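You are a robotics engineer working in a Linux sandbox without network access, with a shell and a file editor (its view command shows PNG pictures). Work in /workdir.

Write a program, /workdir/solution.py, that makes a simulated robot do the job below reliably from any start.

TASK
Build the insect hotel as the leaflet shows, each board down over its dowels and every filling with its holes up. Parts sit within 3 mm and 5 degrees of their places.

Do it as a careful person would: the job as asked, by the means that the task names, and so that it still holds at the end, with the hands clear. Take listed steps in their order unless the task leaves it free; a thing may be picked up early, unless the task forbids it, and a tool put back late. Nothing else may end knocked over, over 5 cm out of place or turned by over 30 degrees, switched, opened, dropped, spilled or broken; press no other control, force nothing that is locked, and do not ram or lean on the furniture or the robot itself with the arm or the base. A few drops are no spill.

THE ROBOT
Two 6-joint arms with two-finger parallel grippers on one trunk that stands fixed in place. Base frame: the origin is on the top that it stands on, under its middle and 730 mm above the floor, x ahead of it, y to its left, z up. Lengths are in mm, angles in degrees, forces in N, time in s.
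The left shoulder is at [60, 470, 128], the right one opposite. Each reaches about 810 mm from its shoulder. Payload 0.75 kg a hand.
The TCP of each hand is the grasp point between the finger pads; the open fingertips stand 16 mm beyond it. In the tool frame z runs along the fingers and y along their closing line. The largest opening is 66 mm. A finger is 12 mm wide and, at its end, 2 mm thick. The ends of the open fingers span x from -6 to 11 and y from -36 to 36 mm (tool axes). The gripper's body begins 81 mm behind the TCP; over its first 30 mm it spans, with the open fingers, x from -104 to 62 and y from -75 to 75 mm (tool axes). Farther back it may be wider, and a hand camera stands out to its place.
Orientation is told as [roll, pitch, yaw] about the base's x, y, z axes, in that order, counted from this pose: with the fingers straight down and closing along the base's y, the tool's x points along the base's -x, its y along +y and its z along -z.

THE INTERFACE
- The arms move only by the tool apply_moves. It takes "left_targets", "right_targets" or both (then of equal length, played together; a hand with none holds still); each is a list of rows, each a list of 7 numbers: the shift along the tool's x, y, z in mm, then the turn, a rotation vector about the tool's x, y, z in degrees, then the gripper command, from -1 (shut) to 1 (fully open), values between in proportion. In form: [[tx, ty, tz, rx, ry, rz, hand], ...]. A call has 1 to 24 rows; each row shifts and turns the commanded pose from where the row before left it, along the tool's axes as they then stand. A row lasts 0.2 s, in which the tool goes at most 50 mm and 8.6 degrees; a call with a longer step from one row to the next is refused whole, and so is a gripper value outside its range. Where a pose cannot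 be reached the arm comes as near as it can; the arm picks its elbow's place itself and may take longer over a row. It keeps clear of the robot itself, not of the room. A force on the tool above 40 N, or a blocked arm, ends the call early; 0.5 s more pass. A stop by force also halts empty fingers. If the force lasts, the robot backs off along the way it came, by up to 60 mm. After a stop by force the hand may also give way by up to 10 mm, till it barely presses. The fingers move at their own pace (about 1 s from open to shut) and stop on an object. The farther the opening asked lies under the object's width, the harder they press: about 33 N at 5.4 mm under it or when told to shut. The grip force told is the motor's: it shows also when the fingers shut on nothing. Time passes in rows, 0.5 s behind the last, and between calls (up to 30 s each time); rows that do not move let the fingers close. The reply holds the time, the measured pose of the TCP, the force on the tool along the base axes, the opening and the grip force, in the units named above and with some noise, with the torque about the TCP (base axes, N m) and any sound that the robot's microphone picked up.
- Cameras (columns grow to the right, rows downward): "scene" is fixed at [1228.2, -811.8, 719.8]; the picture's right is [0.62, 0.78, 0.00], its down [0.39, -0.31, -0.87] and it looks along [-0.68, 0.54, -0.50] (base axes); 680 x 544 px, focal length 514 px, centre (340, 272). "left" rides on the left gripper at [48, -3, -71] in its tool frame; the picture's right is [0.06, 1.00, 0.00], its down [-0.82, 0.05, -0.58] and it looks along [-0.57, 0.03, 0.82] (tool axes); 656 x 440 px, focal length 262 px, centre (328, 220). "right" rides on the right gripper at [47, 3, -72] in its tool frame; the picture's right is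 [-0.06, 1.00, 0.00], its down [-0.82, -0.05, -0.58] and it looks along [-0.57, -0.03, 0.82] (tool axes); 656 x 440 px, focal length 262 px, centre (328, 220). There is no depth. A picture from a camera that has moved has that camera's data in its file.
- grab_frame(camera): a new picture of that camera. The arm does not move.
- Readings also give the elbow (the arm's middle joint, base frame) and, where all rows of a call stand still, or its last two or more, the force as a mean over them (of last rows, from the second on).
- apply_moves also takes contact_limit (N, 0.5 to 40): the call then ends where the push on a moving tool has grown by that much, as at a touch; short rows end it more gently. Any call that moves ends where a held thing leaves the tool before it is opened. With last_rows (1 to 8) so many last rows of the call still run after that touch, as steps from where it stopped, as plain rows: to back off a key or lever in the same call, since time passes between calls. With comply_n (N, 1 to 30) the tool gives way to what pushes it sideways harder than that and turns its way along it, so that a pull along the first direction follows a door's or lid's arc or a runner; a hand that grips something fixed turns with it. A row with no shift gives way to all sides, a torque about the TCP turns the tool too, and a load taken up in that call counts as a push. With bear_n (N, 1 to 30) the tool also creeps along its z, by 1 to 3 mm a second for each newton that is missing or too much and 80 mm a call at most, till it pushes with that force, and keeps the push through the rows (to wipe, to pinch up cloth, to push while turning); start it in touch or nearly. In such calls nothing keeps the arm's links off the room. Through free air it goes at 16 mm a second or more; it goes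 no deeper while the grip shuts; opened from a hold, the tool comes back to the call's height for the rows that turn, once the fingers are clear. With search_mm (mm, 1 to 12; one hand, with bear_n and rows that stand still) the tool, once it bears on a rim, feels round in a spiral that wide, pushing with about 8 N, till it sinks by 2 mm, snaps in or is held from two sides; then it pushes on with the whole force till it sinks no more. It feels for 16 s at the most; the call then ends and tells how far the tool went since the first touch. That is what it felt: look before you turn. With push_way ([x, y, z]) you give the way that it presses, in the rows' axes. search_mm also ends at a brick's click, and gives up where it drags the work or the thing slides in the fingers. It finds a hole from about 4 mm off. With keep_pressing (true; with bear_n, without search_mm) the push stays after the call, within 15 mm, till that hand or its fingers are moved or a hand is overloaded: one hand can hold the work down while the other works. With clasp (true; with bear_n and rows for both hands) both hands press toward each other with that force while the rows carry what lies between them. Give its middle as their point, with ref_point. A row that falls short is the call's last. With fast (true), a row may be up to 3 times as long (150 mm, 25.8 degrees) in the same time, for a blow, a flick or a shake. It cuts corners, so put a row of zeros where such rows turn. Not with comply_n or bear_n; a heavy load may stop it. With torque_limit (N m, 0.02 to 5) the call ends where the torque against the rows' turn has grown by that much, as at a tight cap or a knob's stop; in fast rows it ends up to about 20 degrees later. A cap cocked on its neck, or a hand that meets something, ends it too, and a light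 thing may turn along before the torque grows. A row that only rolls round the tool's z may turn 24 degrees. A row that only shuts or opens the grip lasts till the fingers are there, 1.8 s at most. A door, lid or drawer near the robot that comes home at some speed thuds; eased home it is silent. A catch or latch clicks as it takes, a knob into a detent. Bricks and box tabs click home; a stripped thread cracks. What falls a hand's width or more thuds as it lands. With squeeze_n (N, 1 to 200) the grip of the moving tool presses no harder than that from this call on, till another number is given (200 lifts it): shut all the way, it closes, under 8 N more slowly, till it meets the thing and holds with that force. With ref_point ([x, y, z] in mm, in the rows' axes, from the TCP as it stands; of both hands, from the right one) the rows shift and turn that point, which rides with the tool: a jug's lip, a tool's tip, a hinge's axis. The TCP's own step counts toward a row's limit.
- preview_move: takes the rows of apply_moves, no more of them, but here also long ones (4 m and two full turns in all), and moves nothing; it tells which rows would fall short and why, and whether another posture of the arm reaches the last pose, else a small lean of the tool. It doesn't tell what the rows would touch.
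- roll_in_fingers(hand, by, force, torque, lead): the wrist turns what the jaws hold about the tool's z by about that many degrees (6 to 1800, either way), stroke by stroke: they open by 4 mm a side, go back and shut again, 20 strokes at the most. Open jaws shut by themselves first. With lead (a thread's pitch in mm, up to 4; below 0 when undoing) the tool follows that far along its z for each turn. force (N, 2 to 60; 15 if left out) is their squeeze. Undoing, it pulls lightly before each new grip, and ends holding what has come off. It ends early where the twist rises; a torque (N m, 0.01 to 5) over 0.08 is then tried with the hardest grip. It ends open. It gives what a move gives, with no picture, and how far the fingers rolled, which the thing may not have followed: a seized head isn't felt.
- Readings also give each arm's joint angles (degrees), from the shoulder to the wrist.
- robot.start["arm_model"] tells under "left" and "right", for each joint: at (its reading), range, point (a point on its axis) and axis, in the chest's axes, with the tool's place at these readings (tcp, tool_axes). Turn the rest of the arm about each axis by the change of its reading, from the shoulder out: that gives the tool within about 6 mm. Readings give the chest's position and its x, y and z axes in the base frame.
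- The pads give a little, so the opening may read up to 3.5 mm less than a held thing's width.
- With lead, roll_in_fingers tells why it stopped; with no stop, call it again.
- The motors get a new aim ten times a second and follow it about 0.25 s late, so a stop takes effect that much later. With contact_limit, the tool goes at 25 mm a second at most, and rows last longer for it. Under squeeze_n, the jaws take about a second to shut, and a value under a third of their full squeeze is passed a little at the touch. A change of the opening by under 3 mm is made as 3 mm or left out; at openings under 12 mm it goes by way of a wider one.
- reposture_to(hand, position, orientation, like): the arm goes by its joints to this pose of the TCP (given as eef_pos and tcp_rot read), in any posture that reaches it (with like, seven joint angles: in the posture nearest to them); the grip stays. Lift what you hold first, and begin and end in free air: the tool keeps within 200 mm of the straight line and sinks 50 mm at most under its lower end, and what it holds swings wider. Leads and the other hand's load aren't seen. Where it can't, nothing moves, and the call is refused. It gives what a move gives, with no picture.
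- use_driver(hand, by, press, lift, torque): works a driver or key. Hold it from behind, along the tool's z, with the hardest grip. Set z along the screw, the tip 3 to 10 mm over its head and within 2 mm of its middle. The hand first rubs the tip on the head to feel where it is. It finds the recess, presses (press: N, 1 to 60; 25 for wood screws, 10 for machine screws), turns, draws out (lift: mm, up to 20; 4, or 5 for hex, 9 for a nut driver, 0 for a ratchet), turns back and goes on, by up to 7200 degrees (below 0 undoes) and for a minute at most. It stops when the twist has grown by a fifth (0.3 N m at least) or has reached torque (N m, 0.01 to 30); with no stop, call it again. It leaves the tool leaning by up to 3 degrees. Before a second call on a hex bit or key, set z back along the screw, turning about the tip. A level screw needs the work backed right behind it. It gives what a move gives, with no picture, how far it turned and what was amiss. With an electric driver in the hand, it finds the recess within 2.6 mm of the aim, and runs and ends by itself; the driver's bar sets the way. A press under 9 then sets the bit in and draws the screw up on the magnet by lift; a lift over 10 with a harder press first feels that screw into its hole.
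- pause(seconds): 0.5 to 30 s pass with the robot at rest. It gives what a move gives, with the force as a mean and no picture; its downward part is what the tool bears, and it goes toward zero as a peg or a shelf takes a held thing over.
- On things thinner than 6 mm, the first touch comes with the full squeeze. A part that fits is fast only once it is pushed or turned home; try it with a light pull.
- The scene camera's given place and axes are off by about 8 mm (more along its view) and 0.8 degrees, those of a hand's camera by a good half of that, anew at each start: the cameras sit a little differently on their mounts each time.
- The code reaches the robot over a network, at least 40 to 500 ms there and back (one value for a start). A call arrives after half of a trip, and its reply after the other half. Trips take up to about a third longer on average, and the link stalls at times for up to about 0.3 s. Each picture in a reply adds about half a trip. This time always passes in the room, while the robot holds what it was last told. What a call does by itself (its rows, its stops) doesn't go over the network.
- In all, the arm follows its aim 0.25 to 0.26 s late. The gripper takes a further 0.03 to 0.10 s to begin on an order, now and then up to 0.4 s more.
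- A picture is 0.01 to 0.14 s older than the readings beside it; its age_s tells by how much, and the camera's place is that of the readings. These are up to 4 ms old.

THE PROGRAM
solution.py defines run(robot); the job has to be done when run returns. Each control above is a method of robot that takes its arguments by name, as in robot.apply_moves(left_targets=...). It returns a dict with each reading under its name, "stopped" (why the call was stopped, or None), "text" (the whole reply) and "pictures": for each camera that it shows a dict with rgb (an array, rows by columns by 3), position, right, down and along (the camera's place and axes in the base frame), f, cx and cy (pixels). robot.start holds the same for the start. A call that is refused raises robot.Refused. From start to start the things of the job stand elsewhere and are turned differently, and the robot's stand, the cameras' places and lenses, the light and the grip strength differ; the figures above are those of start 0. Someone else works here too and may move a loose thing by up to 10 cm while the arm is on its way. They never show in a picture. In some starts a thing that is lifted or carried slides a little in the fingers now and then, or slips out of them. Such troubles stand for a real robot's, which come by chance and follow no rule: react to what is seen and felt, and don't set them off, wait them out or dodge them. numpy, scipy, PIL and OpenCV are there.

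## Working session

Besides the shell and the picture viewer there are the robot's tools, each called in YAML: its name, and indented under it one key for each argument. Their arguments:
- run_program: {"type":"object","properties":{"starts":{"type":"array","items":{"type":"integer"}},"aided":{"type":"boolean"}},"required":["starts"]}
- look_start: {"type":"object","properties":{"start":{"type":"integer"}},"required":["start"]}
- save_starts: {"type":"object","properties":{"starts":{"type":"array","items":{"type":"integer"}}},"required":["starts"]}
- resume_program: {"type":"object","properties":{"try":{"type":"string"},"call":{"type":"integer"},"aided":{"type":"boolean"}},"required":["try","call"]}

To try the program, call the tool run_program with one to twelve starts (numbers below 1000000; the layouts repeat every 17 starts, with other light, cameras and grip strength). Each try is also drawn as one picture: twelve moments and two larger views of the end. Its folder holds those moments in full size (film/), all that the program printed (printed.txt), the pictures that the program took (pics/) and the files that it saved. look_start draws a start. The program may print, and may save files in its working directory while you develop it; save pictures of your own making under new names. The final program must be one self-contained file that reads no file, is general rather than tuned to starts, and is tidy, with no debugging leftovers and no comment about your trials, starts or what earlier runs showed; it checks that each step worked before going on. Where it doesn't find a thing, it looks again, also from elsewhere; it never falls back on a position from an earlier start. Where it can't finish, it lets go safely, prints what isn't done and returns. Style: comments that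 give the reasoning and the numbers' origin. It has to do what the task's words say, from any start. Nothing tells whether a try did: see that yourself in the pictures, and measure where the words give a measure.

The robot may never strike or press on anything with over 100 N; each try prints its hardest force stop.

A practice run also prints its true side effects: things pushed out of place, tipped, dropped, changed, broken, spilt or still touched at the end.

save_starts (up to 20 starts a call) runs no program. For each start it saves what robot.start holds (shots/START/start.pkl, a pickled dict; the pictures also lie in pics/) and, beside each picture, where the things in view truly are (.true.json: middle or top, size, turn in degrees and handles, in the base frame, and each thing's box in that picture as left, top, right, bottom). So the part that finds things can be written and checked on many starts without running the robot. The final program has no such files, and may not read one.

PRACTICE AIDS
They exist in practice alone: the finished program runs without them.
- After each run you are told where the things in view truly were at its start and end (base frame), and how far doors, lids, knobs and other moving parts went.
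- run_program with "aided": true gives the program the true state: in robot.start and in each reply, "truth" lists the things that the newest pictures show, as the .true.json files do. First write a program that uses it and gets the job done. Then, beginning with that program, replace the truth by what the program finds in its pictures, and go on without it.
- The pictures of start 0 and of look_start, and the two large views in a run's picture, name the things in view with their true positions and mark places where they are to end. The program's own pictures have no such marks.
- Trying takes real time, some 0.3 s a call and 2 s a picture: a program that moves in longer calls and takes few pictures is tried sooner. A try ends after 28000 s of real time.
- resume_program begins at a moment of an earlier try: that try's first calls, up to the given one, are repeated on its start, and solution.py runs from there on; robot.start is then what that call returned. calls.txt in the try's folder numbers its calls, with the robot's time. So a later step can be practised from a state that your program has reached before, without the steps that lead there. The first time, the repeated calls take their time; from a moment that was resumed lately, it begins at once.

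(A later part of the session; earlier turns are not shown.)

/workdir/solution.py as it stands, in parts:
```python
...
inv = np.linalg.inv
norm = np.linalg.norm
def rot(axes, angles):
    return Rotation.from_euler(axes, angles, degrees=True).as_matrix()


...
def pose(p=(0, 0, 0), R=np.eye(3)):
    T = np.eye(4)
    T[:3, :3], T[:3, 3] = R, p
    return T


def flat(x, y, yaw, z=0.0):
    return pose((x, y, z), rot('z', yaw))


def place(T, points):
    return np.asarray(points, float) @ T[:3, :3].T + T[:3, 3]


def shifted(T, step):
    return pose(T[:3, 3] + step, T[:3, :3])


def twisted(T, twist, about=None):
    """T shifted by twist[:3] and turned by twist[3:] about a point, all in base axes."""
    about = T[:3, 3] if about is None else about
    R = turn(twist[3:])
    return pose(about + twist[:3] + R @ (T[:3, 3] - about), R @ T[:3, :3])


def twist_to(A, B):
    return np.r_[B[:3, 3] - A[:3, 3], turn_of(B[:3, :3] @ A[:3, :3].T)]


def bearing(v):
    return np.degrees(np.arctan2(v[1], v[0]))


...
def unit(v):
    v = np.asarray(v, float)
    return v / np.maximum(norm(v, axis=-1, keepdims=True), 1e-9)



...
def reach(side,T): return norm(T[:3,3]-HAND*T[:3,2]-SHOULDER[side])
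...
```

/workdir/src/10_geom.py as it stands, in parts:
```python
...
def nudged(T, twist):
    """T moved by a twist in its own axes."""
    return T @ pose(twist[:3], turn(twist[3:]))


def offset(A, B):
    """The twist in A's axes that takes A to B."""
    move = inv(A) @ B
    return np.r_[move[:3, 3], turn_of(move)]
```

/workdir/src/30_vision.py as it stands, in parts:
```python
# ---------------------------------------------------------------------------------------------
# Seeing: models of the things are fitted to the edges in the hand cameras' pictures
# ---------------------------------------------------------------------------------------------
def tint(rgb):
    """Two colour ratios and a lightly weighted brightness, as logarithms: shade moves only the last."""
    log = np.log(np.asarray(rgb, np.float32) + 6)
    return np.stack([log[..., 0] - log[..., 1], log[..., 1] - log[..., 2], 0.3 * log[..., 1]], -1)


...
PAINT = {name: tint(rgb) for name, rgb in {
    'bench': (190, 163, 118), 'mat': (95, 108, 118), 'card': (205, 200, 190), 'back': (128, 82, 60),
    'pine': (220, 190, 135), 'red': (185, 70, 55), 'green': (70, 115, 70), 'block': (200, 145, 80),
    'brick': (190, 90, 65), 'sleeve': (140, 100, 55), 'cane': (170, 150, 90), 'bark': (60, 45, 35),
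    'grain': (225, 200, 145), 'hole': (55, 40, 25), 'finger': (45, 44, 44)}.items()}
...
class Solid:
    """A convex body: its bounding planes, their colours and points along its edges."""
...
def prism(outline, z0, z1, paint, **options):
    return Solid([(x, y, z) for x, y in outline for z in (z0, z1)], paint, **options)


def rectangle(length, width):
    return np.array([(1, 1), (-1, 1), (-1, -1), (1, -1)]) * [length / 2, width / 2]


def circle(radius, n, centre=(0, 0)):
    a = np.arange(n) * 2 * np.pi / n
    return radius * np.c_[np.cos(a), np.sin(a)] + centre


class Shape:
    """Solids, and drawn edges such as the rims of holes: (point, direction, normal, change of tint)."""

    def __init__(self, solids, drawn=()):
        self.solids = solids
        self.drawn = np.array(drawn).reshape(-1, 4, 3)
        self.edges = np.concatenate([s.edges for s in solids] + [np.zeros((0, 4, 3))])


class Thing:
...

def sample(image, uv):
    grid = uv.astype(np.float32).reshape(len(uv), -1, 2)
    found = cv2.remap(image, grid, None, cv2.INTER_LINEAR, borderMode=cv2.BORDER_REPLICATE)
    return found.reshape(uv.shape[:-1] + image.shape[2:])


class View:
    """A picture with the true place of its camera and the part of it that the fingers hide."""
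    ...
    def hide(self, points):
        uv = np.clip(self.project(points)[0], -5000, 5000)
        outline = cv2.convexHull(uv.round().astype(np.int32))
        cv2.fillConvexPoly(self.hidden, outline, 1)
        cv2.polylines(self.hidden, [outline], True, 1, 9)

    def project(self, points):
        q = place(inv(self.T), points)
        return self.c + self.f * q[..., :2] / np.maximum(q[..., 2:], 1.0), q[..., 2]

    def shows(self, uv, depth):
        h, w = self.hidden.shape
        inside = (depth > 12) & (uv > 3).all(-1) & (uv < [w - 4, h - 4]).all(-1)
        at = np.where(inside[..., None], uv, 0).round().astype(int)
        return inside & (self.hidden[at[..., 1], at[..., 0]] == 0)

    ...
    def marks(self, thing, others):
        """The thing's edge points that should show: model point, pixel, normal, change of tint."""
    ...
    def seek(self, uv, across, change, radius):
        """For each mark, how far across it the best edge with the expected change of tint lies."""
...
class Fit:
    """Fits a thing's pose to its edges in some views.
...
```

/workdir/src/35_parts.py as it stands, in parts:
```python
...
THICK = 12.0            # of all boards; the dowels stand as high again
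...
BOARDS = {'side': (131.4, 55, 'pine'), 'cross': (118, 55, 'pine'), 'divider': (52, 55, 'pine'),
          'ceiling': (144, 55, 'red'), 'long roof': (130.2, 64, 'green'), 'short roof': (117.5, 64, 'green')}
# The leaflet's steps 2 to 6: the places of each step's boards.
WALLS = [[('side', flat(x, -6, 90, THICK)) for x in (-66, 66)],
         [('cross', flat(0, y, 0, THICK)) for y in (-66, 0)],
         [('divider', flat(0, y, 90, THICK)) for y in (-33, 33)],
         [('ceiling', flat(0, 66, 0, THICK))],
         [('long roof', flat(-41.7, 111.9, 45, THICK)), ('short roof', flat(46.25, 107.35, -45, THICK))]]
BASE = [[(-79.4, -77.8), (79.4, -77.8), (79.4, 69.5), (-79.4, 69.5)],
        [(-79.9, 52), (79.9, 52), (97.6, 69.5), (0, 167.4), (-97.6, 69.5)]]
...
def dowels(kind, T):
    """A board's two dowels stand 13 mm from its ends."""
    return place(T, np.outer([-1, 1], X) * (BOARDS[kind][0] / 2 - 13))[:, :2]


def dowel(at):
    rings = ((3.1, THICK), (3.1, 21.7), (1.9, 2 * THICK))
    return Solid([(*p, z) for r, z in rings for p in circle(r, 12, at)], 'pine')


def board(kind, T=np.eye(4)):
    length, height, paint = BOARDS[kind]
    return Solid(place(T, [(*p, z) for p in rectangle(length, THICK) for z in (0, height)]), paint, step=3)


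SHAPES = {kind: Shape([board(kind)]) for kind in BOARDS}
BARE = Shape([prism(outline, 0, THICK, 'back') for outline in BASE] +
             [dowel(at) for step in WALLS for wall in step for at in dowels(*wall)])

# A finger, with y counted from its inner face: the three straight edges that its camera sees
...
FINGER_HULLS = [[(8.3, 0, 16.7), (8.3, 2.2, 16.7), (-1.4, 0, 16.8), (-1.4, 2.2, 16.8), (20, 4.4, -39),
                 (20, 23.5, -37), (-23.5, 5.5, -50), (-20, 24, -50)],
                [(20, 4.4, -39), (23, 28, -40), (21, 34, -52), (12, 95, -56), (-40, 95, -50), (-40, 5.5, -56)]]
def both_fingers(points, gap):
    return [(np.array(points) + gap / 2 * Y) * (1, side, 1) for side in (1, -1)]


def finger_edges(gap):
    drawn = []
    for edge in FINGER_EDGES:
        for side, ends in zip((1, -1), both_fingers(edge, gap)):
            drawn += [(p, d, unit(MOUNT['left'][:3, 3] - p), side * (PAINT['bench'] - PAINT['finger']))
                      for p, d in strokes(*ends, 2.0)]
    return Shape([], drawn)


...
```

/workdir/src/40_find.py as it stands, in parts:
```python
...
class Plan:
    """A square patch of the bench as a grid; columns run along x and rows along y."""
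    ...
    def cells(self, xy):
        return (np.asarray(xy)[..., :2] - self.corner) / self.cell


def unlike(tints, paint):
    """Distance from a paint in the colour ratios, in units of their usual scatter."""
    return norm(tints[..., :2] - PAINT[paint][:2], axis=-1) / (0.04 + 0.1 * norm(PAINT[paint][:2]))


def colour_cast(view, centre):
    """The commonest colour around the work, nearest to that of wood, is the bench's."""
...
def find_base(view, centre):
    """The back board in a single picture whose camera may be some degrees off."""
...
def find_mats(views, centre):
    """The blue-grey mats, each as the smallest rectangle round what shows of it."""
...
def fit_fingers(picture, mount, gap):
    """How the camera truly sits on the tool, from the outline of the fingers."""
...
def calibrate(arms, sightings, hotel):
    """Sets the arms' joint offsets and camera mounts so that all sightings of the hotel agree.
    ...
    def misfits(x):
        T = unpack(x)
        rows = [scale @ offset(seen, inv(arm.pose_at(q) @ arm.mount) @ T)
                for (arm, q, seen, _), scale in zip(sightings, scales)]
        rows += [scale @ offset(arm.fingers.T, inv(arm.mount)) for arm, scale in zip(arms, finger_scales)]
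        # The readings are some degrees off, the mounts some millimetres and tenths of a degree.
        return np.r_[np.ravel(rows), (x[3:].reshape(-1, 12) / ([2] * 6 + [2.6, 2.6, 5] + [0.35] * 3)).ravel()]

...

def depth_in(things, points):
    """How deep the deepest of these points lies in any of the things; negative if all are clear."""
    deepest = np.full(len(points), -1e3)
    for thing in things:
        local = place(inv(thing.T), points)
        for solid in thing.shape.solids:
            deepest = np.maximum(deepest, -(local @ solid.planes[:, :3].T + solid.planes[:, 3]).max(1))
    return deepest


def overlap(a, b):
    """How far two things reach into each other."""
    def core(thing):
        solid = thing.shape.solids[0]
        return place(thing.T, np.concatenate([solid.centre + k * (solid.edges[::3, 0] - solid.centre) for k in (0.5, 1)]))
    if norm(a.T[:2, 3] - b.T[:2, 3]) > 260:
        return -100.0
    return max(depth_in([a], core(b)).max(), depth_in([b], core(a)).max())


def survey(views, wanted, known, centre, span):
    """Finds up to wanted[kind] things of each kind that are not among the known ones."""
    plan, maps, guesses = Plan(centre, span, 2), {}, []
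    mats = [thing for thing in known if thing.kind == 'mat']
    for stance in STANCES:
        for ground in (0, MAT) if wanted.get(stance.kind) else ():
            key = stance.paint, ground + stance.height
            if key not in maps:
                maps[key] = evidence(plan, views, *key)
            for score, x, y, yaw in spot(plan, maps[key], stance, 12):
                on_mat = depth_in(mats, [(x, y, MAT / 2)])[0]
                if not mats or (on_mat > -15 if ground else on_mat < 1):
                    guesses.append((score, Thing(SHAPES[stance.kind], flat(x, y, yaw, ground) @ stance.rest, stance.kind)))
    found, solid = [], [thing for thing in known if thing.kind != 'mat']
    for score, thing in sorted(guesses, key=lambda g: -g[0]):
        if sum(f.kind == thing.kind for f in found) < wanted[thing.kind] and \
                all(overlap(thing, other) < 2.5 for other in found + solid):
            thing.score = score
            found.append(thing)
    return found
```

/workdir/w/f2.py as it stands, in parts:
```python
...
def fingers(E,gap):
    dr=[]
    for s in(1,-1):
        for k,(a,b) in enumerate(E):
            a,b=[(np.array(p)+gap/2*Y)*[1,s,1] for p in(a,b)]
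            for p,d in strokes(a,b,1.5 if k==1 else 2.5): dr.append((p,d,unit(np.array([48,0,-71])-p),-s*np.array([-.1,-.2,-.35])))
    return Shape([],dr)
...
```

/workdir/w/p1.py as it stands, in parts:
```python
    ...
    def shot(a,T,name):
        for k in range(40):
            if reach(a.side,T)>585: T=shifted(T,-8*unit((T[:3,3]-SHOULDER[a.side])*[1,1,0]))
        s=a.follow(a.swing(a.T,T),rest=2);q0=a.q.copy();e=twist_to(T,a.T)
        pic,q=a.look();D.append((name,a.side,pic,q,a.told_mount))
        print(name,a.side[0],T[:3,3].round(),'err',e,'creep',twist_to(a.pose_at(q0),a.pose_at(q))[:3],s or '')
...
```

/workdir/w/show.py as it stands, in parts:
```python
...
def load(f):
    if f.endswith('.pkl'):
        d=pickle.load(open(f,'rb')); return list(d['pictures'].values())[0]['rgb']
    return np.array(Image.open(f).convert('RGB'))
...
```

```bash
cd /workdir; df -h . | tail -1; cat > src/20_arm.py <<'E'


# ---------------------------------------------------------------------------------------------
# The arms' geometry
# ---------------------------------------------------------------------------------------------

SHOULDER = {'left': np.array([60.0, 470, 128]), 'right': np.array([60.0, -470, 128])}
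# Link lengths, as in robot.start["arm_model"]; the upper arm is cranked by 60 mm.
UPPER, FORE, HAND = np.hypot(300, 60), 300.0, 199.8
CRANK = np.degrees(np.arctan2(60, 300))
# Joint ranges, less a margin; elbow and wrist also keep away from being stretched straight.
LOWEST = np.array([-150, -85, 35, -150, 14, -165])
HIGHEST = np.array([150, 66, 160, 150, 120, 165])
REACH = 590.0           # of the wrist from the shoulder, with the elbow at that margin
DOWN = np.diag([-1.0, 1, -1])
MOUNT = {'left': pose((47.4, -2.7, -71.1), rot('ZXZ', (-93.45, 35.06, 180))),
         'right': pose((47.7, 2.8, -72.2), rot('ZXZ', (-86.55, 35.06, 180)))}
WIDE = 66.0
TIP = np.array([3.4, 0, 16.7])      # the middle between the fingertips, in the tool's frame


def limb(side, q):
    """Elbow, wrist and tool pose at these joint angles."""
    R = rot('ZY', (q[0], q[1] + CRANK))
    elbow = SHOULDER[side] + UPPER * R[:, 2]
    R = rot('ZY', (q[0], q[1] + q[2]))
    wrist = elbow + FORE * R[:, 2]
    R = R @ rot('ZYZ', q[3:])
    return elbow, wrist, pose(wrist + HAND * R[:, 2], R)


def joints(side, T):
    """Joint angles for a tool pose, elbow up; a pose out of reach gives the stretched arm."""
    w = T[:3, 3] - HAND * T[:3, 2] - SHOULDER[side]
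    d = min(max(norm(w), 50), UPPER + FORE - 0.1)
    drop = math.degrees(math.atan2(norm(w[:2]), w[2]))
    upper = drop - math.degrees(math.acos((UPPER**2 + d * d - FORE**2) / (2 * UPPER * d)))
    fore = drop + math.degrees(math.acos((FORE**2 + d * d - UPPER**2) / (2 * FORE * d)))
    R = rot('ZY', (bearing(w), fore)).T @ T[:3, :3]
    return np.array([bearing(w), upper - CRANK, fore - upper + CRANK, bearing(R[:, 2]),
                     bearing((R[2, 2], norm(R[:2, 2]))), bearing((-R[2, 0], R[2, 1]))])


def tool(tip, heading, tilt=0.0, roll=0.0):
    """The tool pose with its fingertips at tip, closing across the heading and leaning to it by tilt."""
    R = rot('ZXY', (heading, roll, 180 - tilt))
    return pose(tip - R @ TIP, R)


def camera_pose(picture):
    axes = np.array([picture['right'], picture['down'], picture['along']], float).T
    return pose(picture['position'], Rotation.from_matrix(axes).as_matrix())
E
cat > src/50_move.py <<'E'


# ---------------------------------------------------------------------------------------------
# Moving an arm
# ---------------------------------------------------------------------------------------------

# Friction lets each joint trail its command by about this many degrees, whichever way it turns.
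PLAY = np.array([0.22, 1.25, 0.55, 0.35, 0.45, 0.3])
# How stiff the joints are, in N mm a degree.
STIFFNESS = np.array([750, 1500, 3000, 200, 600, 200])
# The gripper's body as the task describes it, and the post in the middle of the robot.
BODY = np.array([(x, y, z) for x in np.linspace(-104, 62, 11) for y in np.linspace(-75, 75, 9) for z in (-81, -111)])
POST = Thing(Shape([prism(circle(52, 8), 0, 110, 'finger'), prism(circle(25, 8), 0, 900, 'finger', step=300)]), np.eye(4))


def finger_cloud():
    """Points all over a finger: its blade tapers from the carriage to the tip."""
    tip, root = np.array(FINGER_HULLS[0])[[0, 1, 3, 2]], np.array(FINGER_HULLS[0])[[4, 5, 7, 6]]
    rings = [tip + k * (root - tip) for k in (0, 0.08, 0.17, 0.28, 0.4, 0.55, 0.7, 0.85, 1)]
    carriage = [(x, y, z) for x in (-24, 0, 23) for y in (5, 20, 34) for z in (-50, -68)] + [(23, 28, -40)]
    return np.concatenate(rings + [(r + np.roll(r, 1, 0)) / 2 for r in rings] + [carriage])


FINGER = finger_cloud()


class Trouble(Exception):
    """A step did not work."""


class Arm:
    """One arm, moved in true coordinates: its readings are corrected by what its camera saw."""

    def __init__(self, robot, side):
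        self.robot, self.side = robot, side
        self.offsets = np.zeros(6)          # true joint angles minus read ones
        self.mount = MOUNT[side].copy()     # true place of the camera on the tool
        self.fingers = None                 # the fit of the fingers that this place rests on
        self.balance = np.zeros(3)          # this camera's colour cast
        self.way = np.zeros(6)              # the way in which each joint turned last
        self.gap = WIDE                     # commanded opening
        self.held = None                    # the thing in the fingers, posed in the tool's frame
        self.read(robot.start)
        self.aim = self.q.copy()            # commanded joint angles
        self.told_mount = inv(self.T) @ camera_pose(robot.start['pictures'][side])

    def read(self, reply):
        # The pose is told ten times as finely as the joint angles, so they are derived from it.
        R = rot('ZYX', reply[self.side + '_tcp_rot'][::-1]) @ DOWN
        self.q = joints(self.side, pose(reply[self.side + '_eef_pos'], R))
        self.opening = reply[self.side + '_opening']
        self.force = np.array(reply[self.side + '_ft_force'])

    def pose_at(self, q):
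        return limb(self.side, q + self.offsets)[2]

    def joints_for(self, T):
        return joints(self.side, T) - self.offsets

    @property
    def T(self):
        return self.pose_at(self.q)

    def heading(self, point):
        return bearing(np.asarray(point)[:2] - SHOULDER[self.side][:2])

    def reaches(self, *poses):
        return all(((LOWEST < q) & (q < HIGHEST)).all() for q in map(self.joints_for, poses))

    def clearance(self, q, things, gap=None, load=False):
        """The least distance of hand, links and, if asked, the held thing from the things and the bench."""
        elbow, wrist, T = limb(self.side, q + self.offsets)
        points = [BODY, *both_fingers(FINGER, self.gap if gap is None else gap)]
        if load and self.held:
            points.append(place(self.held.T, self.held.shape.edges[::3, 0]))
        points = place(T, np.concatenate(points))
        # The links as balls. The upper arm runs straight up to its crank, 60 mm behind the elbow.
        crank = SHOULDER[self.side] + 300 * rot('ZY', (q + self.offsets)[:2])[:, 2]
        balls = np.concatenate([np.linspace(SHOULDER[self.side], crank, 12)[3:], np.linspace(elbow, wrist, 8),
                                np.linspace(wrist, T[:3, 3], 5)[1:2]])
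        radii = np.array([28] * 7 + [45, 50, 58, 45] + [35] * 5 + [42, 42])
        depth = depth_in(things, np.concatenate([points, balls]), 70)
        return min(points[:, 2].min(), -depth[:len(points)].max(), (-depth[len(points):] - radii).min())

    def send(self, aims, **options):
        """Commands these joint angles one after the other; tells why the arm stopped, if it did."""
        rows, here = [], limb(self.side, self.aim)[2]
        for aim in aims:
            size = twist_to(here, limb(self.side, aim)[2])
            # A row may go 50 mm and 8.6 degrees.
            parts = int(max(norm(size[:3]) / 44, norm(size[3:]) / 7.5, abs(aim - self.aim).max() / 9)) + 1
            for q in np.linspace(self.aim, aim, parts + 1)[1:]:
                there = limb(self.side, q)[2]
                rows.append([*map(float, offset(here, there)), float(2 * self.gap / WIDE - 1)])
                here = there
            self.aim = np.array(aim)
        for first in range(0, len(rows), 24):
            reply = self.robot.apply_moves(**{self.side + '_targets': rows[first:first + 24]}, **options)
            self.read(reply)
            stopped = reply['stopped'] or ('out of reach' if 'out of reach' in reply['text'] else None)
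            if stopped:
                self.way, self.aim = np.zeros(6), self.q.copy()
                return stopped
        return None

    def follow(self, path, rest=1, touching=False, push=None):
        """Leads the joints along a path, commanding each ahead by its play and by what a push needs."""
        aims, last = [], self.q
        for q in path:
            self.way = np.where(abs(q - last) > 0.02, np.sign(q - last), self.way)
            if not aims and not touching and abs(last + PLAY * self.way - self.aim).max() > 0.1:
                aims.append(last + PLAY * self.way)
            aims.append(q + PLAY * self.way + (0 if push is None else self.bend(q, push)))
            last = q
        stopped = self.send(aims + aims[-1:] * rest)
        if not touching:
            # Rows are relative, so the command is tied to the reading again whenever the arm is free.
            self.aim = self.q + PLAY * self.way
        return stopped

    def bend(self, q, force):
        """How far the joints give way when the tool pushes with this force."""
        tip = self.pose_at(q)[:3, 3]
        levers = np.degrees([self.pose_at(q + 0.1 * e)[:3, 3] - tip for e in np.eye(6)]) / 0.1
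        return levers @ force / STIFFNESS

    def line(self, A, B, step=30.0):
        twist = twist_to(A, B)
        n = int(max(norm(twist[:3]) / step, norm(twist[3:]) / (step / 5))) + 1
        return [self.joints_for(twisted(A, twist * (i + 1) / n)) for i in range(n)]

    def swing(self, a, b):
        twist = twist_to(self.pose_at(a), self.pose_at(b))
        n = int(max(norm(twist[:3]) / 36, norm(twist[3:]) / 6.3, abs(b - a).max() / 8)) + 1
        return list(np.linspace(a, b, n + 1)[1:])

    def slide(self, T, step=15.0, **options):
        """Goes straight to a pose."""
        stopped = self.follow(self.line(self.T, T, step), **options)
        if stopped:
            raise Trouble(f'the {self.side} arm stopped: {stopped}')

    def rise(self, height, step=20.0):
        """Lifts the tool straight up; where the reach ends, the whole arm turns up about its shoulder."""
        path = [self.q]
        for z in np.linspace(0, height, int(height / step) + 2)[1:]:
            T = shifted(self.T, z * Z)
            if self.reaches(T):
                path.append(self.joints_for(T))
            else:
                short = T[2, 3] - self.pose_at(path[-1])[2, 3]
                path.append(path[-1] - np.eye(6)[1] * np.degrees(short / norm((T[:3, 3] - SHOULDER[self.side])[:2])))
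        return self.follow(path[1:])

    def travel(self, T, things, rest=2):
        """Swings to a pose, with the arm raised on the way by as much as it takes to stay clear."""
        a, b = self.q, self.joints_for(T)
        margin = min(20, self.clearance(a, things, load=True) - 1, self.clearance(b, things, load=True) - 1)
        routes = []
        for lift in (0, 4, 8, 14, 22, 32, 45):
            up = np.eye(6)[1] * lift
            stops = [a, b] if lift == 0 else [a, np.maximum(a - up, LOWEST), np.maximum(b - up, LOWEST), b]
            path = [q for u, v in zip(stops, stops[1:]) for q in self.swing(u, v)]
            routes.append((min(self.clearance(q, things, load=True) for q in path), path))
            if routes[-1][0] >= margin:
                break
        room, path = max(routes, key=lambda route: route[0])
        if room < min(margin, 3) - 3:
            raise Trouble(f'no clear way for the {self.side} arm')
        stopped = self.follow(path, rest)
        if stopped:
            raise Trouble(f'the {self.side} arm stopped: {stopped}')

    def settle(self, T, within=0.4, onward=-Z, tries=5):
        """Comes to rest exactly at a pose, with every joint's play taken up for going on this way.

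        As on a machine tool, each try backs off and comes in alike, so the last miss can be taken off.
        """
        goal = self.joints_for(T)
        going = self.joints_for(shifted(T, 10 * onward)) - goal
        way = np.where(abs(going) > 0.05, np.sign(going), np.where(self.way == 0, 1, self.way))
        back = way * (0.15 + 0.35 * PLAY)
        for _ in range(tries):
            if self.miss(T) < within and (self.way == way).all():
                break
            stopped = self.follow([goal - back, goal - back, goal - back / 2, goal], rest=2)
            if stopped:
                raise Trouble(f'the {self.side} arm stopped: {stopped}')
        return self.miss(T)

    def miss(self, T):
        """How far the held thing's foot, or else the fingertips, are from where T puts them; height counts less."""
        points = place(self.held.T, self.held.shape.foot) if self.held else TIP[None]
        return norm((place(self.T, points) - place(T, points)) * [1, 1, 0.3], axis=1).max()

    def grip(self, gap):
        self.gap = gap
        self.send([self.aim])

    def snap(self):
        """A picture, and the joint readings that go with it."""
        picture = self.robot.grab_frame(camera=self.side)['pictures'][self.side]
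        self.q = joints(self.side, camera_pose(picture) @ inv(self.told_mount))
        return picture, self.q, self.opening

    def view(self, picture, q, opening):
        T = self.pose_at(q)
        view = View(picture, T @ self.mount, self.balance)
        for hull in FINGER_HULLS:
            for points in both_fingers(hull, opening):
                view.hide(place(T, points))
        return view

    def look(self):
        return self.view(*self.snap())

    def vantage(self, target, distance, things, swing=0, tilt=0, spin=0):
        """The pose nearest to the wish from which the target shows just above the fingertips."""
        wishes = itertools.product((0, 8, 16, 24, 32, 40), (1, 0.6, 0.2), (1, 1.25, 1.6, 2))
        for more, part, times in sorted(wishes, key=lambda w: w[0] + 30 * (1 - w[1]) + 60 * (w[2] - 1)):
            R = rot('ZYZ', (self.heading(target) + part * swing, 180 - tilt - more, spin))
            T = pose(target - R @ place(self.mount, times * distance * unit((0, -0.3, 1))), R)
            if self.reaches(T) and self.clearance(self.joints_for(T), things, load=True) > 25:
                return T
        return None
E
python3 - <<'E'
s=open('src/40_find.py').read()
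a=s.index('def depth_in');b=s.index('def overlap')
s=s[:a]+'''def depth_in(things, points, reach=30):
    """How deep each point lies in the things; negative outside them, and told only within reach."""
    deepest = np.full(len(points), -float(reach))
    for thing in things:
        local = place(inv(thing.T), points)
        for solid in thing.shape.hulls:
            near = norm(local - solid.centre, axis=1) < solid.radius + reach
            if near.any():
                depth = -(local[near] @ solid.planes[:, :3].T + solid.planes[:, 3]).max(1)
                deepest[near] = np.maximum(deepest[near], depth)
    return deepest


'''+s[b:]
a=s.index('    found, solid = [], [thing')
s=s[:a]+'''    found = []
    for score, thing in sorted(guesses, key=lambda g: -g[0]):
        others = found + [other for other in known if other.kind != 'mat']
        if sum(f.kind == thing.kind for f in found) < wanted[thing.kind] and \\
                all(overlap(thing, other) < 4 for other in others):
            fit = Fit(thing, views, found + known, (4, 4, 3, 1.5, 1.5, 4), (5, 3, 2))
            thing.T, thing.score = fit.T, (score, fit.share, fit.count)
            if fit.share > 0.4 and fit.count > 30 and all(overlap(thing, other) < 2.5 for other in others):
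                found.append(thing)
    return found


def find_leaflet(views, centre):
    """The pose that puts the leaflet's white margin on white, and the bench around it on wood."""
    margin = [y * Y + 10 * LEAN for y in np.linspace(-200, 200, 9)] + [y * Y + 285 * LEAN for y in (-130, 0, 130)]
    margin += [y * Y + h * LEAN for y in (-200, 200) for h in (40, 90, 150, 220, 280)]
    around = [y * Y + 12 * X for y in np.linspace(-200, 200, 9)]
    around += [y * Y + h * LEAN for y in (-225, 225) for h in (0, 20, 50)]
    tests = []
    for view in views:
        tints = cv2.GaussianBlur(tint(view.rgb), (0, 0), 1.5) - view.balance
        white = (unlike(tints, 'card') < 2.2) & (tints[..., 2] > PAINT['bench'][2] - 0.12)
        sign = cv2.GaussianBlur(np.float32(white) - (unlike(tints, 'bench') < 1.5), (0, 0), 2)
        tests += [(view, margin, sign), (view, around, -sign)]
    grid = np.pad(Plan(centre, 300, 12).xy.reshape(-1, 1, 2), ((0, 0), (0, 0), (0, 1)))
    found = []
    for yaw in range(-90, 91, 3):
        score = 0
        for view, points, sign in tests:
            uv, depth = view.project(grid + place(flat(0, 0, yaw), points))
            score = score + (sample(sign, uv) * view.shows(uv, depth)).sum(1)
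        found.append((score.max(), flat(*grid[score.argmax(), 0, :2], yaw)))
    score, T = max(found, key=lambda f: f[0])
    return Thing(LEAFLET, T, 'leaflet') if score > 15 else None


def bare_bench(plan, views):
    """The cells that at least two pictures show as bare wood."""
    bare = 0
    for view in views:
        tints, seen = plan.tints(view, 0)
        tints = cv2.GaussianBlur(tints, (0, 0), 0.7)
        bare = bare + (seen & (unlike(tints, 'bench') < 1.8) & (tints[..., 2] > PAINT['bench'][2] - 0.2))
    return bare >= 2
'''
open('src/40_find.py','w').write(s)
s=open('src/30_vision.py').read()
s=s.replace('''    def __init__(self, solids, drawn=()):
        self.solids = solids
''','''    def __init__(self, solids, drawn=(), hulls=None):
        self.solids, self.hulls = solids, hulls or solids
        self.foot = np.array([p for s in solids[:1] for p in s.points if p[2] < 1])
''')
open('src/30_vision.py','w').write(s)
s=open('src/35_parts.py').read()
s=s.replace('''BARE = Shape([prism(outline, 0, THICK, 'back') for outline in BASE] +
             [dowel(at) for step in WALLS for wall in step for at in dowels(*wall)])
''','''

def moved(solid, T):
    copy = Solid.__new__(Solid)
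    copy.points, copy.centre = place(T, solid.points), place(T, solid.centre)
    copy.radius, copy.tints = solid.radius, solid.tints
    normals = solid.planes[:, :3] @ T[:3, :3].T
    copy.planes = np.c_[normals, solid.planes[:, 3] - normals @ T[:3, 3]]
    copy.edges = solid.edges @ T[:3, :3].T + np.outer([1, 0, 0, 0], T[:3, 3])
    return copy


def hotel_shape(built):
    """The back board with the parts that are built in, and the dowels that are still bare."""
    solids = [prism(outline, 0, THICK, 'back') for outline in BASE]
    solids += [moved(solid, part.T) for part in built for solid in part.shape.solids]
    solids += [dowel(at) for step in WALLS for kind, T in step for at in dowels(kind, T)
               if depth_in(built, [(*at, 18)])[0] < 0]
    return Shape(solids)


BARE = hotel_shape([])
# The leaflet is a 420 x 295 mm card that leans back by 32 degrees over a flap on the bench.
LEAN = rot('Y', -32) @ Z
CARD = [y * Y + h * LEAN + t * (rot('Y', -32) @ X) for y in (-210, 210) for h in (0, 295) for t in (0, -3)]
FLAP = [(x, y, z) for x in (-2, -184) for y in (-210, 210) for z in (0, 2)]
LEAFLET = Shape([Solid(CARD, 'card', step=10), Solid(FLAP, 'card', step=10)], hulls=[Solid(CARD + FLAP, 'card', step=99)])
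''').replace('''def board(kind, T=np.eye(4)):
    length, height, paint = BOARDS[kind]
    return Solid(place(T, [(*p, z) for p in rectangle(length, THICK) for z in (0, height)]), paint, step=3)


SHAPES = {kind: Shape([board(kind)]) for kind in BOARDS}
''','''SHAPES = {kind: Shape([prism(rectangle(length, THICK), 0, height, paint, step=3)])
          for kind, (length, height, paint) in BOARDS.items()}
''')
open('src/35_parts.py','w').write(s)
# depth_in belongs before the parts
s=open('src/40_find.py').read();a=s.index('def depth_in');b=s.index('def overlap');blk=s[a:b];open('src/40_find.py','w').write(s[:a]+s[b:])
s=open('src/30_vision.py').read();s=s.replace('def sample(',blk+'def sample(');open('src/30_vision.py','w').write(s)
s=open('src/35_parts.py').read();s=s.replace("side * (PAINT['bench'] - PAINT['finger']))","side * np.array([0.05, 0.08, 0.3]))");open('src/35_parts.py','w').write(s)
E
cat > src/60_job.py <<'E'


# ---------------------------------------------------------------------------------------------
# The job
# ---------------------------------------------------------------------------------------------

MIDDLE = np.array([0, 32, 0])       # of the smallest circle round the back board
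FLIP = flat(0, 0, 180)


def refit(thing, views, others, spread, radii=(10, 6, 3, 2)):
    """Fits a thing where it is expected; if that fails, from guesses around that place too."""
    best = Fit(thing, views, others, spread, radii)
    others = [o for o in others if o is not thing]
    for times in (1.5, 3):
        if best.share > 0.6:
            break
        for twist in np.r_[np.diag(spread), -np.diag(spread)] * times:
            if abs(twist).max() >= 2:
                fit = Fit(Thing(thing.shape, nudged(thing.T, twist)), views, others, spread, radii)
                if fit.share * min(fit.count, best.count + 5) > (best.share + 0.03) * best.count:
                    best = fit
    return best


class Job:
    def __init__(self, robot):
        self.robot = robot
        self.left, self.right = Arm(robot, 'left'), Arm(robot, 'right')
        self.hotel = self.leaflet = None
        self.mats, self.loose = [], []
        self.built = []             # the parts that are in place, posed in the hotel's frame

    def scene(self, *without):
        things = [self.hotel, self.leaflet, POST, *self.mats, *self.loose]
        return [thing for thing in things if thing and thing not in without]

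    def middle(self):
        return place(self.hotel.T, MIDDLE)

    # --- Getting to know the bench ---

    def high(self, arm, heading, radius=400):
        """A pose above everything on the bench, with the upper arm upright."""
        return tool(SHOULDER[arm.side] * [1, 1, 0] + rot('Z', heading) @ (radius, 0, 315), heading, -4)

    def park(self, arm):
        arm.travel(self.high(arm, 15 if arm is self.left else -15, 330), self.scene(), rest=0)

    def sight(self, arm, shot, guess=None):
        """The hotel as one picture shows it, in the form that calibrate takes."""
        view = arm.view(*shot)
        if guess is None:
            fit = find_base(view, (450, 0))
        else:
            fit = refit(self.hotel, [view], self.scene(), (8, 8, 8, 2, 2, 2), (12, 8, 4, 2.5, 2))
        return (arm, shot[1], inv(view.T) @ fit.T, fit.info) if fit.share > 0.5 and fit.count > 100 else None

    def prepare(self):
        """Finds the back board, learns from it how arms and cameras truly stand, and maps the bench."""
        arms, shots, sightings = [self.right, self.left], [], []
        for arm in arms:
            arm.rise(max(0, 330 - arm.T[2, 3]))
            for aside in (0, -14, 14, -28, 28):
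                arm.travel(self.high(arm, arm.heading((450, 0)) + aside), [POST])
                shots.append((arm, arm.snap()))
                arm.fingers = fit_fingers(shots[-1][1][0], MOUNT[arm.side], arm.opening)
                arm.mount = inv(arm.fingers.T)
                arm.balance = colour_cast(arm.view(*shots[-1][1]), (450, 0))
                sighting = self.sight(*shots[-1])
                if sighting:
                    sightings.append(sighting)
                    break
            else:
                raise Trouble('the back board is not to be seen')
            self.park(arm)
        self.hotel = Thing(BARE, calibrate(arms, sightings, arm.pose_at(sighting[1]) @ arm.mount @ sighting[2])[0], 'hotel')
        picture = self.robot.grab_frame(camera='scene')['pictures']['scene']
        room = View(picture, camera_pose(picture))
        room.balance = colour_cast(room, self.middle())
        views = [arm.view(*shot) for arm, shot in shots]
        self.leaflet = find_leaflet(views + [room], self.middle() - 170 * X)
        for arm in arms[::-1]:
            # Views that differ in distance, direction and wrist angles tell the joints' offsets apart.
            for distance, swing, tilt, spin in ((330, 40, 10, 0), (200, 50, 25, 0), (170, 0, 35, 25), (200, -50, 25, 0),
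                                                (330, -40, 10, 0), (300, 0, 40, -25)):
                T = arm.vantage(self.middle(), distance, self.scene() + self.clutter(), swing, tilt, spin)
                if T is not None:
                    arm.travel(T, self.scene() + self.clutter())
                    shots.append((arm, arm.snap()))
                    sightings += filter(None, [self.sight(*shots[-1], self.hotel.T)])
            # In the mean of the pictures the fingers stand out against an even ground.
            pictures = [shot[0] for owner, shot in shots if owner is arm]
            mean = dict(pictures[0], rgb=np.mean([picture['rgb'] for picture in pictures], 0))
            arm.fingers = fit_fingers(mean, MOUNT[arm.side], arm.opening)
            self.hotel.T, self.misfits = calibrate(arms, sightings, self.hotel.T)
            if arm is self.left:
                self.park(arm)
        self.sightings = sightings
        views = [arm.view(*shot) for arm, shot in shots]
        self.mats = find_mats(views, self.middle())
        if self.leaflet:
            self.leaflet.T = Fit(self.leaflet, views, self.scene(), (10, 10, 1, 0.3, 0.3, 3), (12, 8, 5, 3)).T
        self.map = Plan(self.middle(), 420, 3)
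        self.bare = bare_bench(self.map, views)
        self.bare |= self.footprint(self.hotel, 6)
        self.search(self.right, {'side': 2, 'cross': 2, 'divider': 2, 'ceiling': 1, 'long roof': 1, 'short roof': 1},
                    self.mats[np.argmin([mat.T[1, 3] for mat in self.mats])].T[:3, 3] if self.mats else self.middle())

    def clutter(self):
        """Stands in for parts that have not been found yet: none is higher than this slab."""
        return [Thing(Shape([prism(rectangle(2000, 2000), 0, 70, 'bench', step=2000)]), flat(0, 0, 0))]

    def footprint(self, thing, margin=0):
        mask = np.zeros(self.bare.shape, np.uint8)
        for solid in thing.shape.solids:
            outline = cv2.convexHull(self.map.cells(place(thing.T, solid.points)).round().astype(np.int32))
            cv2.fillConvexPoly(mask, outline, 1)
        return cv2.distanceTransform(1 - mask, cv2.DIST_L2, 3) * self.map.cell <= margin

    def search(self, arm, wanted, centre):
        """Looks over the bench around a place, from ever more sides, till the wanted things are found."""
        wanted, views, things = dict(wanted), [], self.scene() + self.clutter()
        looks = [(0, 0, 0), (70, 50, 0), (-70, -50, 0), (70, -20, 90), (-70, 20, 90), (0, 0, -110), (170, 30, 0), (-170, -30, 0)]
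        for count, (aside, swing, beyond) in enumerate(looks, 1):
            target = centre * [1, 1, 0] + rot('Z', arm.heading(centre)) @ (beyond, aside, 30)
            T = arm.vantage(target, 290, things, swing)
            if T is not None:
                arm.travel(T, things)
                views.append(arm.look())
            if count >= 3 and views:
                for thing in survey(views, wanted, self.scene(), centre, 280):
                    self.loose.append(thing)
                    wanted[thing.kind] -= 1
                if not any(wanted.values()):
                    break
        return not any(wanted.values())

    # --- Boards ---

    def board_grips(self, kind):
        """Ways to pinch a board's top edge, near enough to its end for the camera to see that end."""
        length, height, _ = BOARDS[kind]
        for tilt in (20, 25, 15, 30, 10, 35, 5, 0, 40, 45):
            for inset in (28, 36):
                yield tilt, tool(np.array([inset - length / 2, 0, height - 15]), 0, tilt)

    def plan_board(self, arm, thing, goal):
        """The grip, the thing's and the goal's end-for-end turn, and the roll at the rack, that all fit."""
        scene = self.scene()
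        for roll in (0, 6, -6, 12, -12, 18, -18, 24, -24):
            for tilt, grip in self.board_grips(thing.kind):
                lean = twisted(grip, np.r_[0, 0, 0, roll, 0, 0], place(grip, TIP))
                picks = [T for T in (np.eye(4), FLIP) if self.feasible(arm, thing.T @ T @ lean, 26, 40, self.scene(thing))]
                puts = [T for T in (np.eye(4), FLIP) if picks and self.feasible(arm, self.hotel.T @ goal @ T @ grip, 20, 60, scene)]
                if puts:
                    def twist(T):
                        return abs(arm.joints_for(T)[5])
                    return (grip, lean, min(picks, key=lambda T: twist(thing.T @ T @ lean)),
                            min(puts, key=lambda T: twist(self.hotel.T @ goal @ T @ grip)))
        return None

    def feasible(self, arm, T, gap, above, things, room=2.5):
        return arm.reaches(T, shifted(T, above * Z)) and arm.clearance(arm.joints_for(T), things, gap) > room

    def take_board(self, arm, thing, grip, lean):
        arm.gap = 26
        arm.travel(shifted(thing.T @ lean, 40 * Z), self.scene())
        fit = refit(thing, [arm.look()], self.scene(), (3, 3, 2, 0.7, 0.7, 2))
        if fit.share < 0.45:
            raise Trouble('the board is not where it was')
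        thing.T = fit.T
        T = thing.T @ lean
        arm.slide(shifted(T, 22 * Z))
        arm.settle(shifted(T, 22 * Z), 1.5, tries=2)
        arm.slide(T, 8)
        arm.settle(T, 1.5, tries=1)
        slip = offset(inv(lean), inv(arm.T) @ thing.T) * [1, 0, 1, 0, 1, 0]
        arm.grip(0)
        if not 7 < arm.opening < 15:
            raise Trouble('the fingers missed the board')
        self.loose.remove(thing)
        arm.held = Thing(thing.shape, nudged(inv(grip), slip), thing.kind)
        arm.rise(85)

    def watch(self, arm, spread):
        """Measures the held part and the hotel in one picture."""
        view = arm.look()
        part = Thing(arm.held.shape, arm.T @ arm.held.T)
        fit = refit(part, [view], self.scene(), spread, (14, 8, 4, 2.5))
        if fit.share < 0.4:
            raise Trouble('the held part does not show as it should')
        part.T = fit.T
        arm.held.T = inv(arm.T) @ fit.T
        fit = refit(self.hotel, [view], self.scene() + [part], (2, 2, 1.5, 0.4, 0.4, 0.7))
        if fit.share < 0.4:
            raise Trouble('the hotel is not where it was')
        self.hotel.T = fit.T

    def put_board(self, arm, goal):
        def at(lift, aside=np.zeros(3)):
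            return self.hotel.T @ shifted(goal, lift * Z + aside) @ inv(arm.held.T)
        arm.travel(at(75), self.scene())
        self.watch(arm, (3, 1, 3, 2, 3, 1))
        arm.slide(at(60))
        arm.settle(at(60), 0.5)
        self.watch(arm, (1, 0.5, 1, 1, 1, 0.5))
        arm.settle(at(60), 0.5)
        arm.slide(at(17), 8)
        self.watch(arm, (1, 0.5, 1, 1, 1, 0.5))
        arm.settle(at(17), 0.4)
        self.watch(arm, (1, 0.5, 1, 1, 1, 0.5))
        arm.settle(at(17), 0.4)
        arm.slide(at(-3), 3, touching=True, rest=3)
        print('seated', offset(self.hotel.T @ goal, arm.T @ arm.held.T), arm.force)
        self.watch(arm, (1, 0.5, 1, 1, 1, 0.5))
        print('seated', offset(self.hotel.T @ goal, arm.T @ arm.held.T), arm.force)
        for push in (4, 8):
            arm.follow([arm.q], touching=True, rest=4, push=-push * Z)
            print('pushed', push, offset(self.hotel.T @ goal, arm.T @ arm.held.T), arm.force)
        arm.follow([arm.q], touching=True)
        arm.grip(22)
        part, arm.held = arm.held, None
        arm.rise(50)
        part.T = self.hotel.T @ goal
        view = arm.look()
        self.hotel.T = refit(self.hotel, [view], self.scene() + [part], (2, 2, 1.5, 0.4, 0.4, 0.7)).T
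        part.T = self.hotel.T @ goal
        fit = refit(part, [view], self.scene(), (1, 1, 5, 2, 3, 1))
        print('result', offset(part.T, fit.T), fit.share)
        part.T = goal
        self.built.append(part)
        self.hotel.shape = hotel_shape(self.built)

    def fit_board(self, kind, goal):
        arm = self.right
        for thing in sorted((t for t in self.loose if t.kind == kind), key=lambda t: norm(t.T[:3, 3] - SHOULDER['right'])):
            plan = self.plan_board(arm, thing, goal)
            if plan:
                grip, lean, pick, put = plan
                thing.T = thing.T @ pick
                self.take_board(arm, thing, grip, lean)
                self.put_board(arm, goal @ put)
                return True
        return False
E
cat > w/dev.py <<'E'

# ===== dev harness =====
import pickle,sys,types,os,time
np.set_printoptions(suppress=True,precision=1,linewidth=190)
_m=types.ModuleType(__name__);_m.__dict__.update(globals());sys.modules[__name__]=_m
LOG=None
def log(*a):
    global LOG
    if LOG is None: LOG=open('log.txt','w',buffering=1)
    print(f'[{Spy.n} {Spy.t:.0f}s]',*a,file=LOG)
_print=print
def print(*a): _print(*a);log('>>',*a)
class Spy:
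    n=0;t=0;last=None
    def __init__(s,r): s.r=r;s.start=r.start;s.Refused=r.Refused
    def __getattr__(s,name):
        def f(**k):
            Spy.last=r=getattr(s.r,name)(**k);Spy.n+=1;Spy.t=r.get('clock',Spy.t)
            extra=[l for l in r['text'].split('\n') if not l.startswith(('left_','right_','clock','chest','taken'))]
            if r.get('stopped') or extra: log('TEXT',r.get('stopped'),extra)
            return r
        return f
    def __reduce__(s): return (int,())
_m.Spy=Spy
def overlay(v,things,others=()):
    im=np.clip(v.rgb,0,255).astype('u1').copy()
    for t in things:
        P,uv,ac,ch=v.marks(t,[o for o in [*things,*others] if o is not t])
        if len(P):
            d,ok=v.seek(uv,ac,ch,2)
            for u,g in zip(uv,ok&(abs(d)<1)): cv2.circle(im,tuple((u*16).round().astype(int)),12,(0,255,0) if g else (255,0,255),-1,cv2.LINE_AA,4)
    return im
_refit=refit;_k=[0]
def refit(thing,views,others,spread,*a,**k):
    f=_refit(thing,views,others,spread,*a,**k);_k[0]+=1;name=f'{Spy.n:04d}_{_k[0]%10}'
    log('fit',name,thing.kind,offset(thing.T,f.T),f.count,round(f.share,2))
    os.makedirs('ov',exist_ok=True);cv2.imwrite(f'ov/{name}.jpg',overlay(views[-1],[Thing(thing.shape,f.T)],[o for o in others if o is not thing])[...,::-1])
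    return f
_follow=Arm.follow
def follow(s,path,*a,**k):
    r=_follow(s,path,*a,**k);log(s.side[0],sys._getframe(1).f_code.co_name,len(path),s.T[:3,3].round(),'err',twist_to(s.pose_at(path[-1]),s.T),'dq',(100*(s.q-path[-1])).round().astype(int),'F',s.force,'op',s.opening,r or '');return r
Arm.follow=follow
SHOTS=[]
_view=Arm.view
def _snap(s,_o=Arm.snap):
    r=_o(s);SHOTS.append((Spy.n,s.side,r[1].copy(),r[2],s.pose_at(r[1]),s.mount.copy(),s.balance.copy()));pickle.dump(SHOTS,open('shots.pk','wb'));return r
Arm.snap=_snap
def save(job):
    pickle.dump(job,open(f'ck{Spy.n:04d}.pk','wb'));log('CHECKPOINT',Spy.n)
def start(robot):
    spy=Spy(robot)
    if 'chest position' in robot.start and len(robot.start.get('pictures',{}))==3 and robot.start.get('clock',0)<0.5: return Job(spy),True
    job=pickle.load(open(RESUME,'rb'));job.robot=job.left.robot=job.right.robot=spy;Spy.n=int(RESUME[-7:-3])
    return job,False
E
cat > w/e1.py <<'E'
def run(robot):
    job,new=start(robot)
    if new:
        job.prepare();save(job)
        print(job.misfits.std(0),[(a.offsets,offset(MOUNT[a.side],a.mount),round(a.fingers.share,2)) for a in(job.right,job.left)],place(job.hotel.T,[0,44.8,0]),job.leaflet.T[:3,3],[(t.kind,np.round(t.score,2)) for t in job.loose])
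    for step in WALLS[:2]:
        for kind,T in step:
            print(kind,job.fit_board(kind,T));save(job)
E
cat > w/mk.sh <<'E'
#!/bin/bash
# mk.sh experiment.py [checkpoint]
cd /workdir; cat src/*.py w/dev.py $1 > solution.py; echo "RESUME='/workdir/$2'" >> solution.py; python3 -m py_compile solution.py && echo ok
E
chmod +x w/mk.sh; w/mk.sh w/e1.py; python3 -c "
import pickle;s=pickle.load(open('shots/0/start.pkl','rb'));print(s.keys())"
```

```text
/dev/vda        252G  1.8G   80G   3% /
ok
dict_keys(['stopped', 'text', 'clock', 'left_eef_pos', 'left_tcp_rot', 'left_ft_force', 'left_moment', 'left_opening', 'left_finger_force', 'left_joint angles', 'left_elbow', 'right_eef_pos', 'right_tcp_rot', 'right_ft_force', 'right_moment', 'right_opening', 'right_finger_force', 'right_joint angles', 'right_elbow', 'chest position', 'chest axes', 'pictures', 'arm_model'])
```

```bash
cd /workdir; sed -i "s/    if 'chest position' in robot.start and .*: return Job(spy),True/    if robot.start.get('clock',9)<0.1 and len(robot.start.get('pictures',{}))==3: return Job(spy),True/" w/dev.py; sed -i 's/        self.told_mount = inv(self.T)/        self.told_mount = inv(self.T)/' src/50_move.py; w/mk.sh w/e1.py
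```

```text
ok
```

run_program:
  starts: [2]
  aided: true

```text
start 2: the program crashed; ended at 3 s after 1 calls; force stops 0; side effects: none; picture: runs/009_start2/film.png
truly, at the start (base frame, mm): hotel back board middle [369.0, 51.0, 12.0], turned -49.0 degrees; hotel side board middle [198.0, -256.0, 37.0], turned 39.0 degrees; hotel side board middle [92.0, -126.0, 37.0], turned 39.0 degrees; hotel cross board middle [145.0, -191.0, 37.0], turned 39.0 degrees; hotel cross board middle [251.0, -321.0, 37.0], turned 39.0 degrees; hotel divider middle [312.0, -187.0, 37.0], turned 39.0 degrees; hotel divider middle [242.0, -101.0, 37.0], turned 39.0 degrees; hotel ceiling board middle [171.0, -224.0, 37.0], turned 39.0 degrees; long roof board middle [118.0, -159.0, 41.0], turned 39.0 degrees; short roof board middle [225.0, -289.0, 41.0], turned 39.0 degrees; drilled nest block middle [664.0, 65.0, 31.0], turned 88.0 degrees; drilled nest block middle [684.0, 277.0, 34.0], turned 162.0 degrees; clay nest brick middle [722.0, 216.0, 34.0], turned 46.0 degrees; clay nest brick middle [546.0, 301.0, 34.0], turned 130.0 degrees; reed bundle middle [686.0, 165.0, 34.0], turned -79.0 degrees; reed bundle middle [563.0, 16.0, 25.0], turned 170.0 degrees
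truly, at the end (base frame, mm): hotel back board middle [369.0, 51.0, 12.0], turned -49.0 degrees; hotel side board middle [198.0, -256.0, 37.0], turned 39.0 degrees; hotel side board middle [92.0, -126.0, 37.0], turned 39.0 degrees; hotel cross board middle [145.0, -191.0, 37.0], turned 39.0 degrees; hotel cross board middle [251.0, -321.0, 37.0], turned 39.0 degrees; hotel divider middle [312.0, -187.0, 37.0], turned 39.0 degrees; hotel divider middle [242.0, -101.0, 37.0], turned 39.0 degrees; hotel ceiling board middle [171.0, -224.0, 37.0], turned 39.0 degrees; long roof board middle [118.0, -159.0, 41.0], turned 39.0 degrees; short roof board middle [225.0, -289.0, 41.0], turned 39.0 degrees; drilled nest block middle [664.0, 65.0, 31.0], turned 88.0 degrees; drilled nest block middle [684.0, 277.0, 34.0], turned 162.0 degrees; clay nest brick middle [722.0, 216.0, 34.0], turned 46.0 degrees; clay nest brick middle [546.0, 301.0, 34.0], turned 130.0 degrees; reed bundle middle [686.0, 165.0, 34.0], turned -79.0 degrees; reed bundle middle [563.0, 16.0, 25.0], turned 170.0 degrees
Traceback (most recent call last):
  File "solution.py", line 1224, in run
    job.prepare();save(job)
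    ~~~~~~~~~~~^^
  File "solution.py", line 984, in prepare
    arm.rise(max(0, 330 - arm.T[2, 3]))
    ~~~~~~~~^^^^^^^^^^^^^^^^^^^^^^^^^^^
  File "solution.py", line 849, in rise
    return self.follow(path[1:])
           ~~~~~~~~~~~^^^^^^^^^^
  File "solution.py", line 1207, in follow
    r=_follow(s,path,*a,**k);log(s.side[0],sys._getframe(1).f_code.co_name,len(path),s.T[:3,3].round(),'err',twist_to(s.pose_at(path[-1]),s.T),'dq',(100*(s.q-path[-1])).round().astype(int),'F',s.force,'op',s.opening,r or '');return r
  File "solution.py", line 811, in follow
    stopped = self.send(aims + aims[-1:] * rest)
  File "solution.py", line 794, in send
    reply = self.robot.apply_moves(**{self.side + '_targets': rows[first:first + 24]}, **options)
  File "solution.py", line 1186, in f
    if r.get('stopped') or extra: log('TEXT',r.get('stopped'),extra)
                                  ~~~^^^^^^^^^^^^^^^^^^^^^^^^^^^^^^^
  File "solution.py", line 1176, in log
    print(f'[{Spy.n} {Spy.t:.0f}s]',*a,file=LOG)
    ~~~~~^^^^^^^^^^^^^^^^^^^^^^^^^^^^^^^^^^^^^^^
TypeError: print() got an unexpected keyword argument 'file'
```

```bash
cd /workdir; sed -i "s/^    print(f'\[{Spy.n}/    _print(f'[{Spy.n}/" w/dev.py; w/mk.sh w/e1.py; python3 -m pyflakes solution.py 2>&1 | head
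```

```text
ok
python3.13: No module named pyflakes
```

run_program:
  starts: [2]
  aided: true

```text
start 2: the program crashed; ended at 24 s after 10 calls; force stops 0; side effects: none; picture: runs/010_start2/film.png
truly, at the start (base frame, mm): hotel back board middle [369.0, 51.0, 12.0], turned -49.0 degrees; hotel side board middle [198.0, -256.0, 37.0], turned 39.0 degrees; hotel side board middle [92.0, -126.0, 37.0], turned 39.0 degrees; hotel cross board middle [145.0, -191.0, 37.0], turned 39.0 degrees; hotel cross board middle [251.0, -321.0, 37.0], turned 39.0 degrees; hotel divider middle [312.0, -187.0, 37.0], turned 39.0 degrees; hotel divider middle [242.0, -101.0, 37.0], turned 39.0 degrees; hotel ceiling board middle [171.0, -224.0, 37.0], turned 39.0 degrees; long roof board middle [118.0, -159.0, 41.0], turned 39.0 degrees; short roof board middle [225.0, -289.0, 41.0], turned 39.0 degrees; drilled nest block middle [664.0, 65.0, 31.0], turned 88.0 degrees; drilled nest block middle [684.0, 277.0, 34.0], turned 162.0 degrees; clay nest brick middle [722.0, 216.0, 34.0], turned 46.0 degrees; clay nest brick middle [546.0, 301.0, 34.0], turned 130.0 degrees; reed bundle middle [686.0, 165.0, 34.0], turned -79.0 degrees; reed bundle middle [563.0, 16.0, 25.0], turned 170.0 degrees
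truly, at the end (base frame, mm): hotel back board middle [369.0, 51.0, 12.0], turned -49.0 degrees; hotel side board middle [198.0, -256.0, 37.0], turned 39.0 degrees; hotel side board middle [92.0, -126.0, 37.0], turned 39.0 degrees; hotel cross board middle [145.0, -191.0, 37.0], turned 39.0 degrees; hotel cross board middle [251.0, -321.0, 37.0], turned 39.0 degrees; hotel divider middle [312.0, -187.0, 37.0], turned 39.0 degrees; hotel divider middle [242.0, -101.0, 37.0], turned 39.0 degrees; hotel ceiling board middle [171.0, -224.0, 37.0], turned 39.0 degrees; long roof board middle [118.0, -159.0, 41.0], turned 39.0 degrees; short roof board middle [225.0, -289.0, 41.0], turned 39.0 degrees; drilled nest block middle [664.0, 65.0, 31.0], turned 88.0 degrees; drilled nest block middle [684.0, 277.0, 34.0], turned 162.0 degrees; clay nest brick middle [722.0, 216.0, 34.0], turned 46.0 degrees; clay nest brick middle [546.0, 301.0, 34.0], turned 130.0 degrees; reed bundle middle [686.0, 165.0, 34.0], turned -79.0 degrees; reed bundle middle [563.0, 16.0, 25.0], turned 170.0 degrees
Traceback (most recent call last):
  File "solution.py", line 1224, in run
    job.prepare();save(job)
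                  ~~~~^^^^^
  File "solution.py", line 1215, in save
    pickle.dump(job,open(f'ck{Spy.n:04d}.pk','wb'));log('CHECKPOINT',Spy.n)
    ~~~~~~~~~~~^^^^^^^^^^^^^^^^^^^^^^^^^^^^^^^^^^^^
_pickle.PicklingError: Can't pickle <class '<run_path>.Job'>: import of module '<run_path>' failed
```

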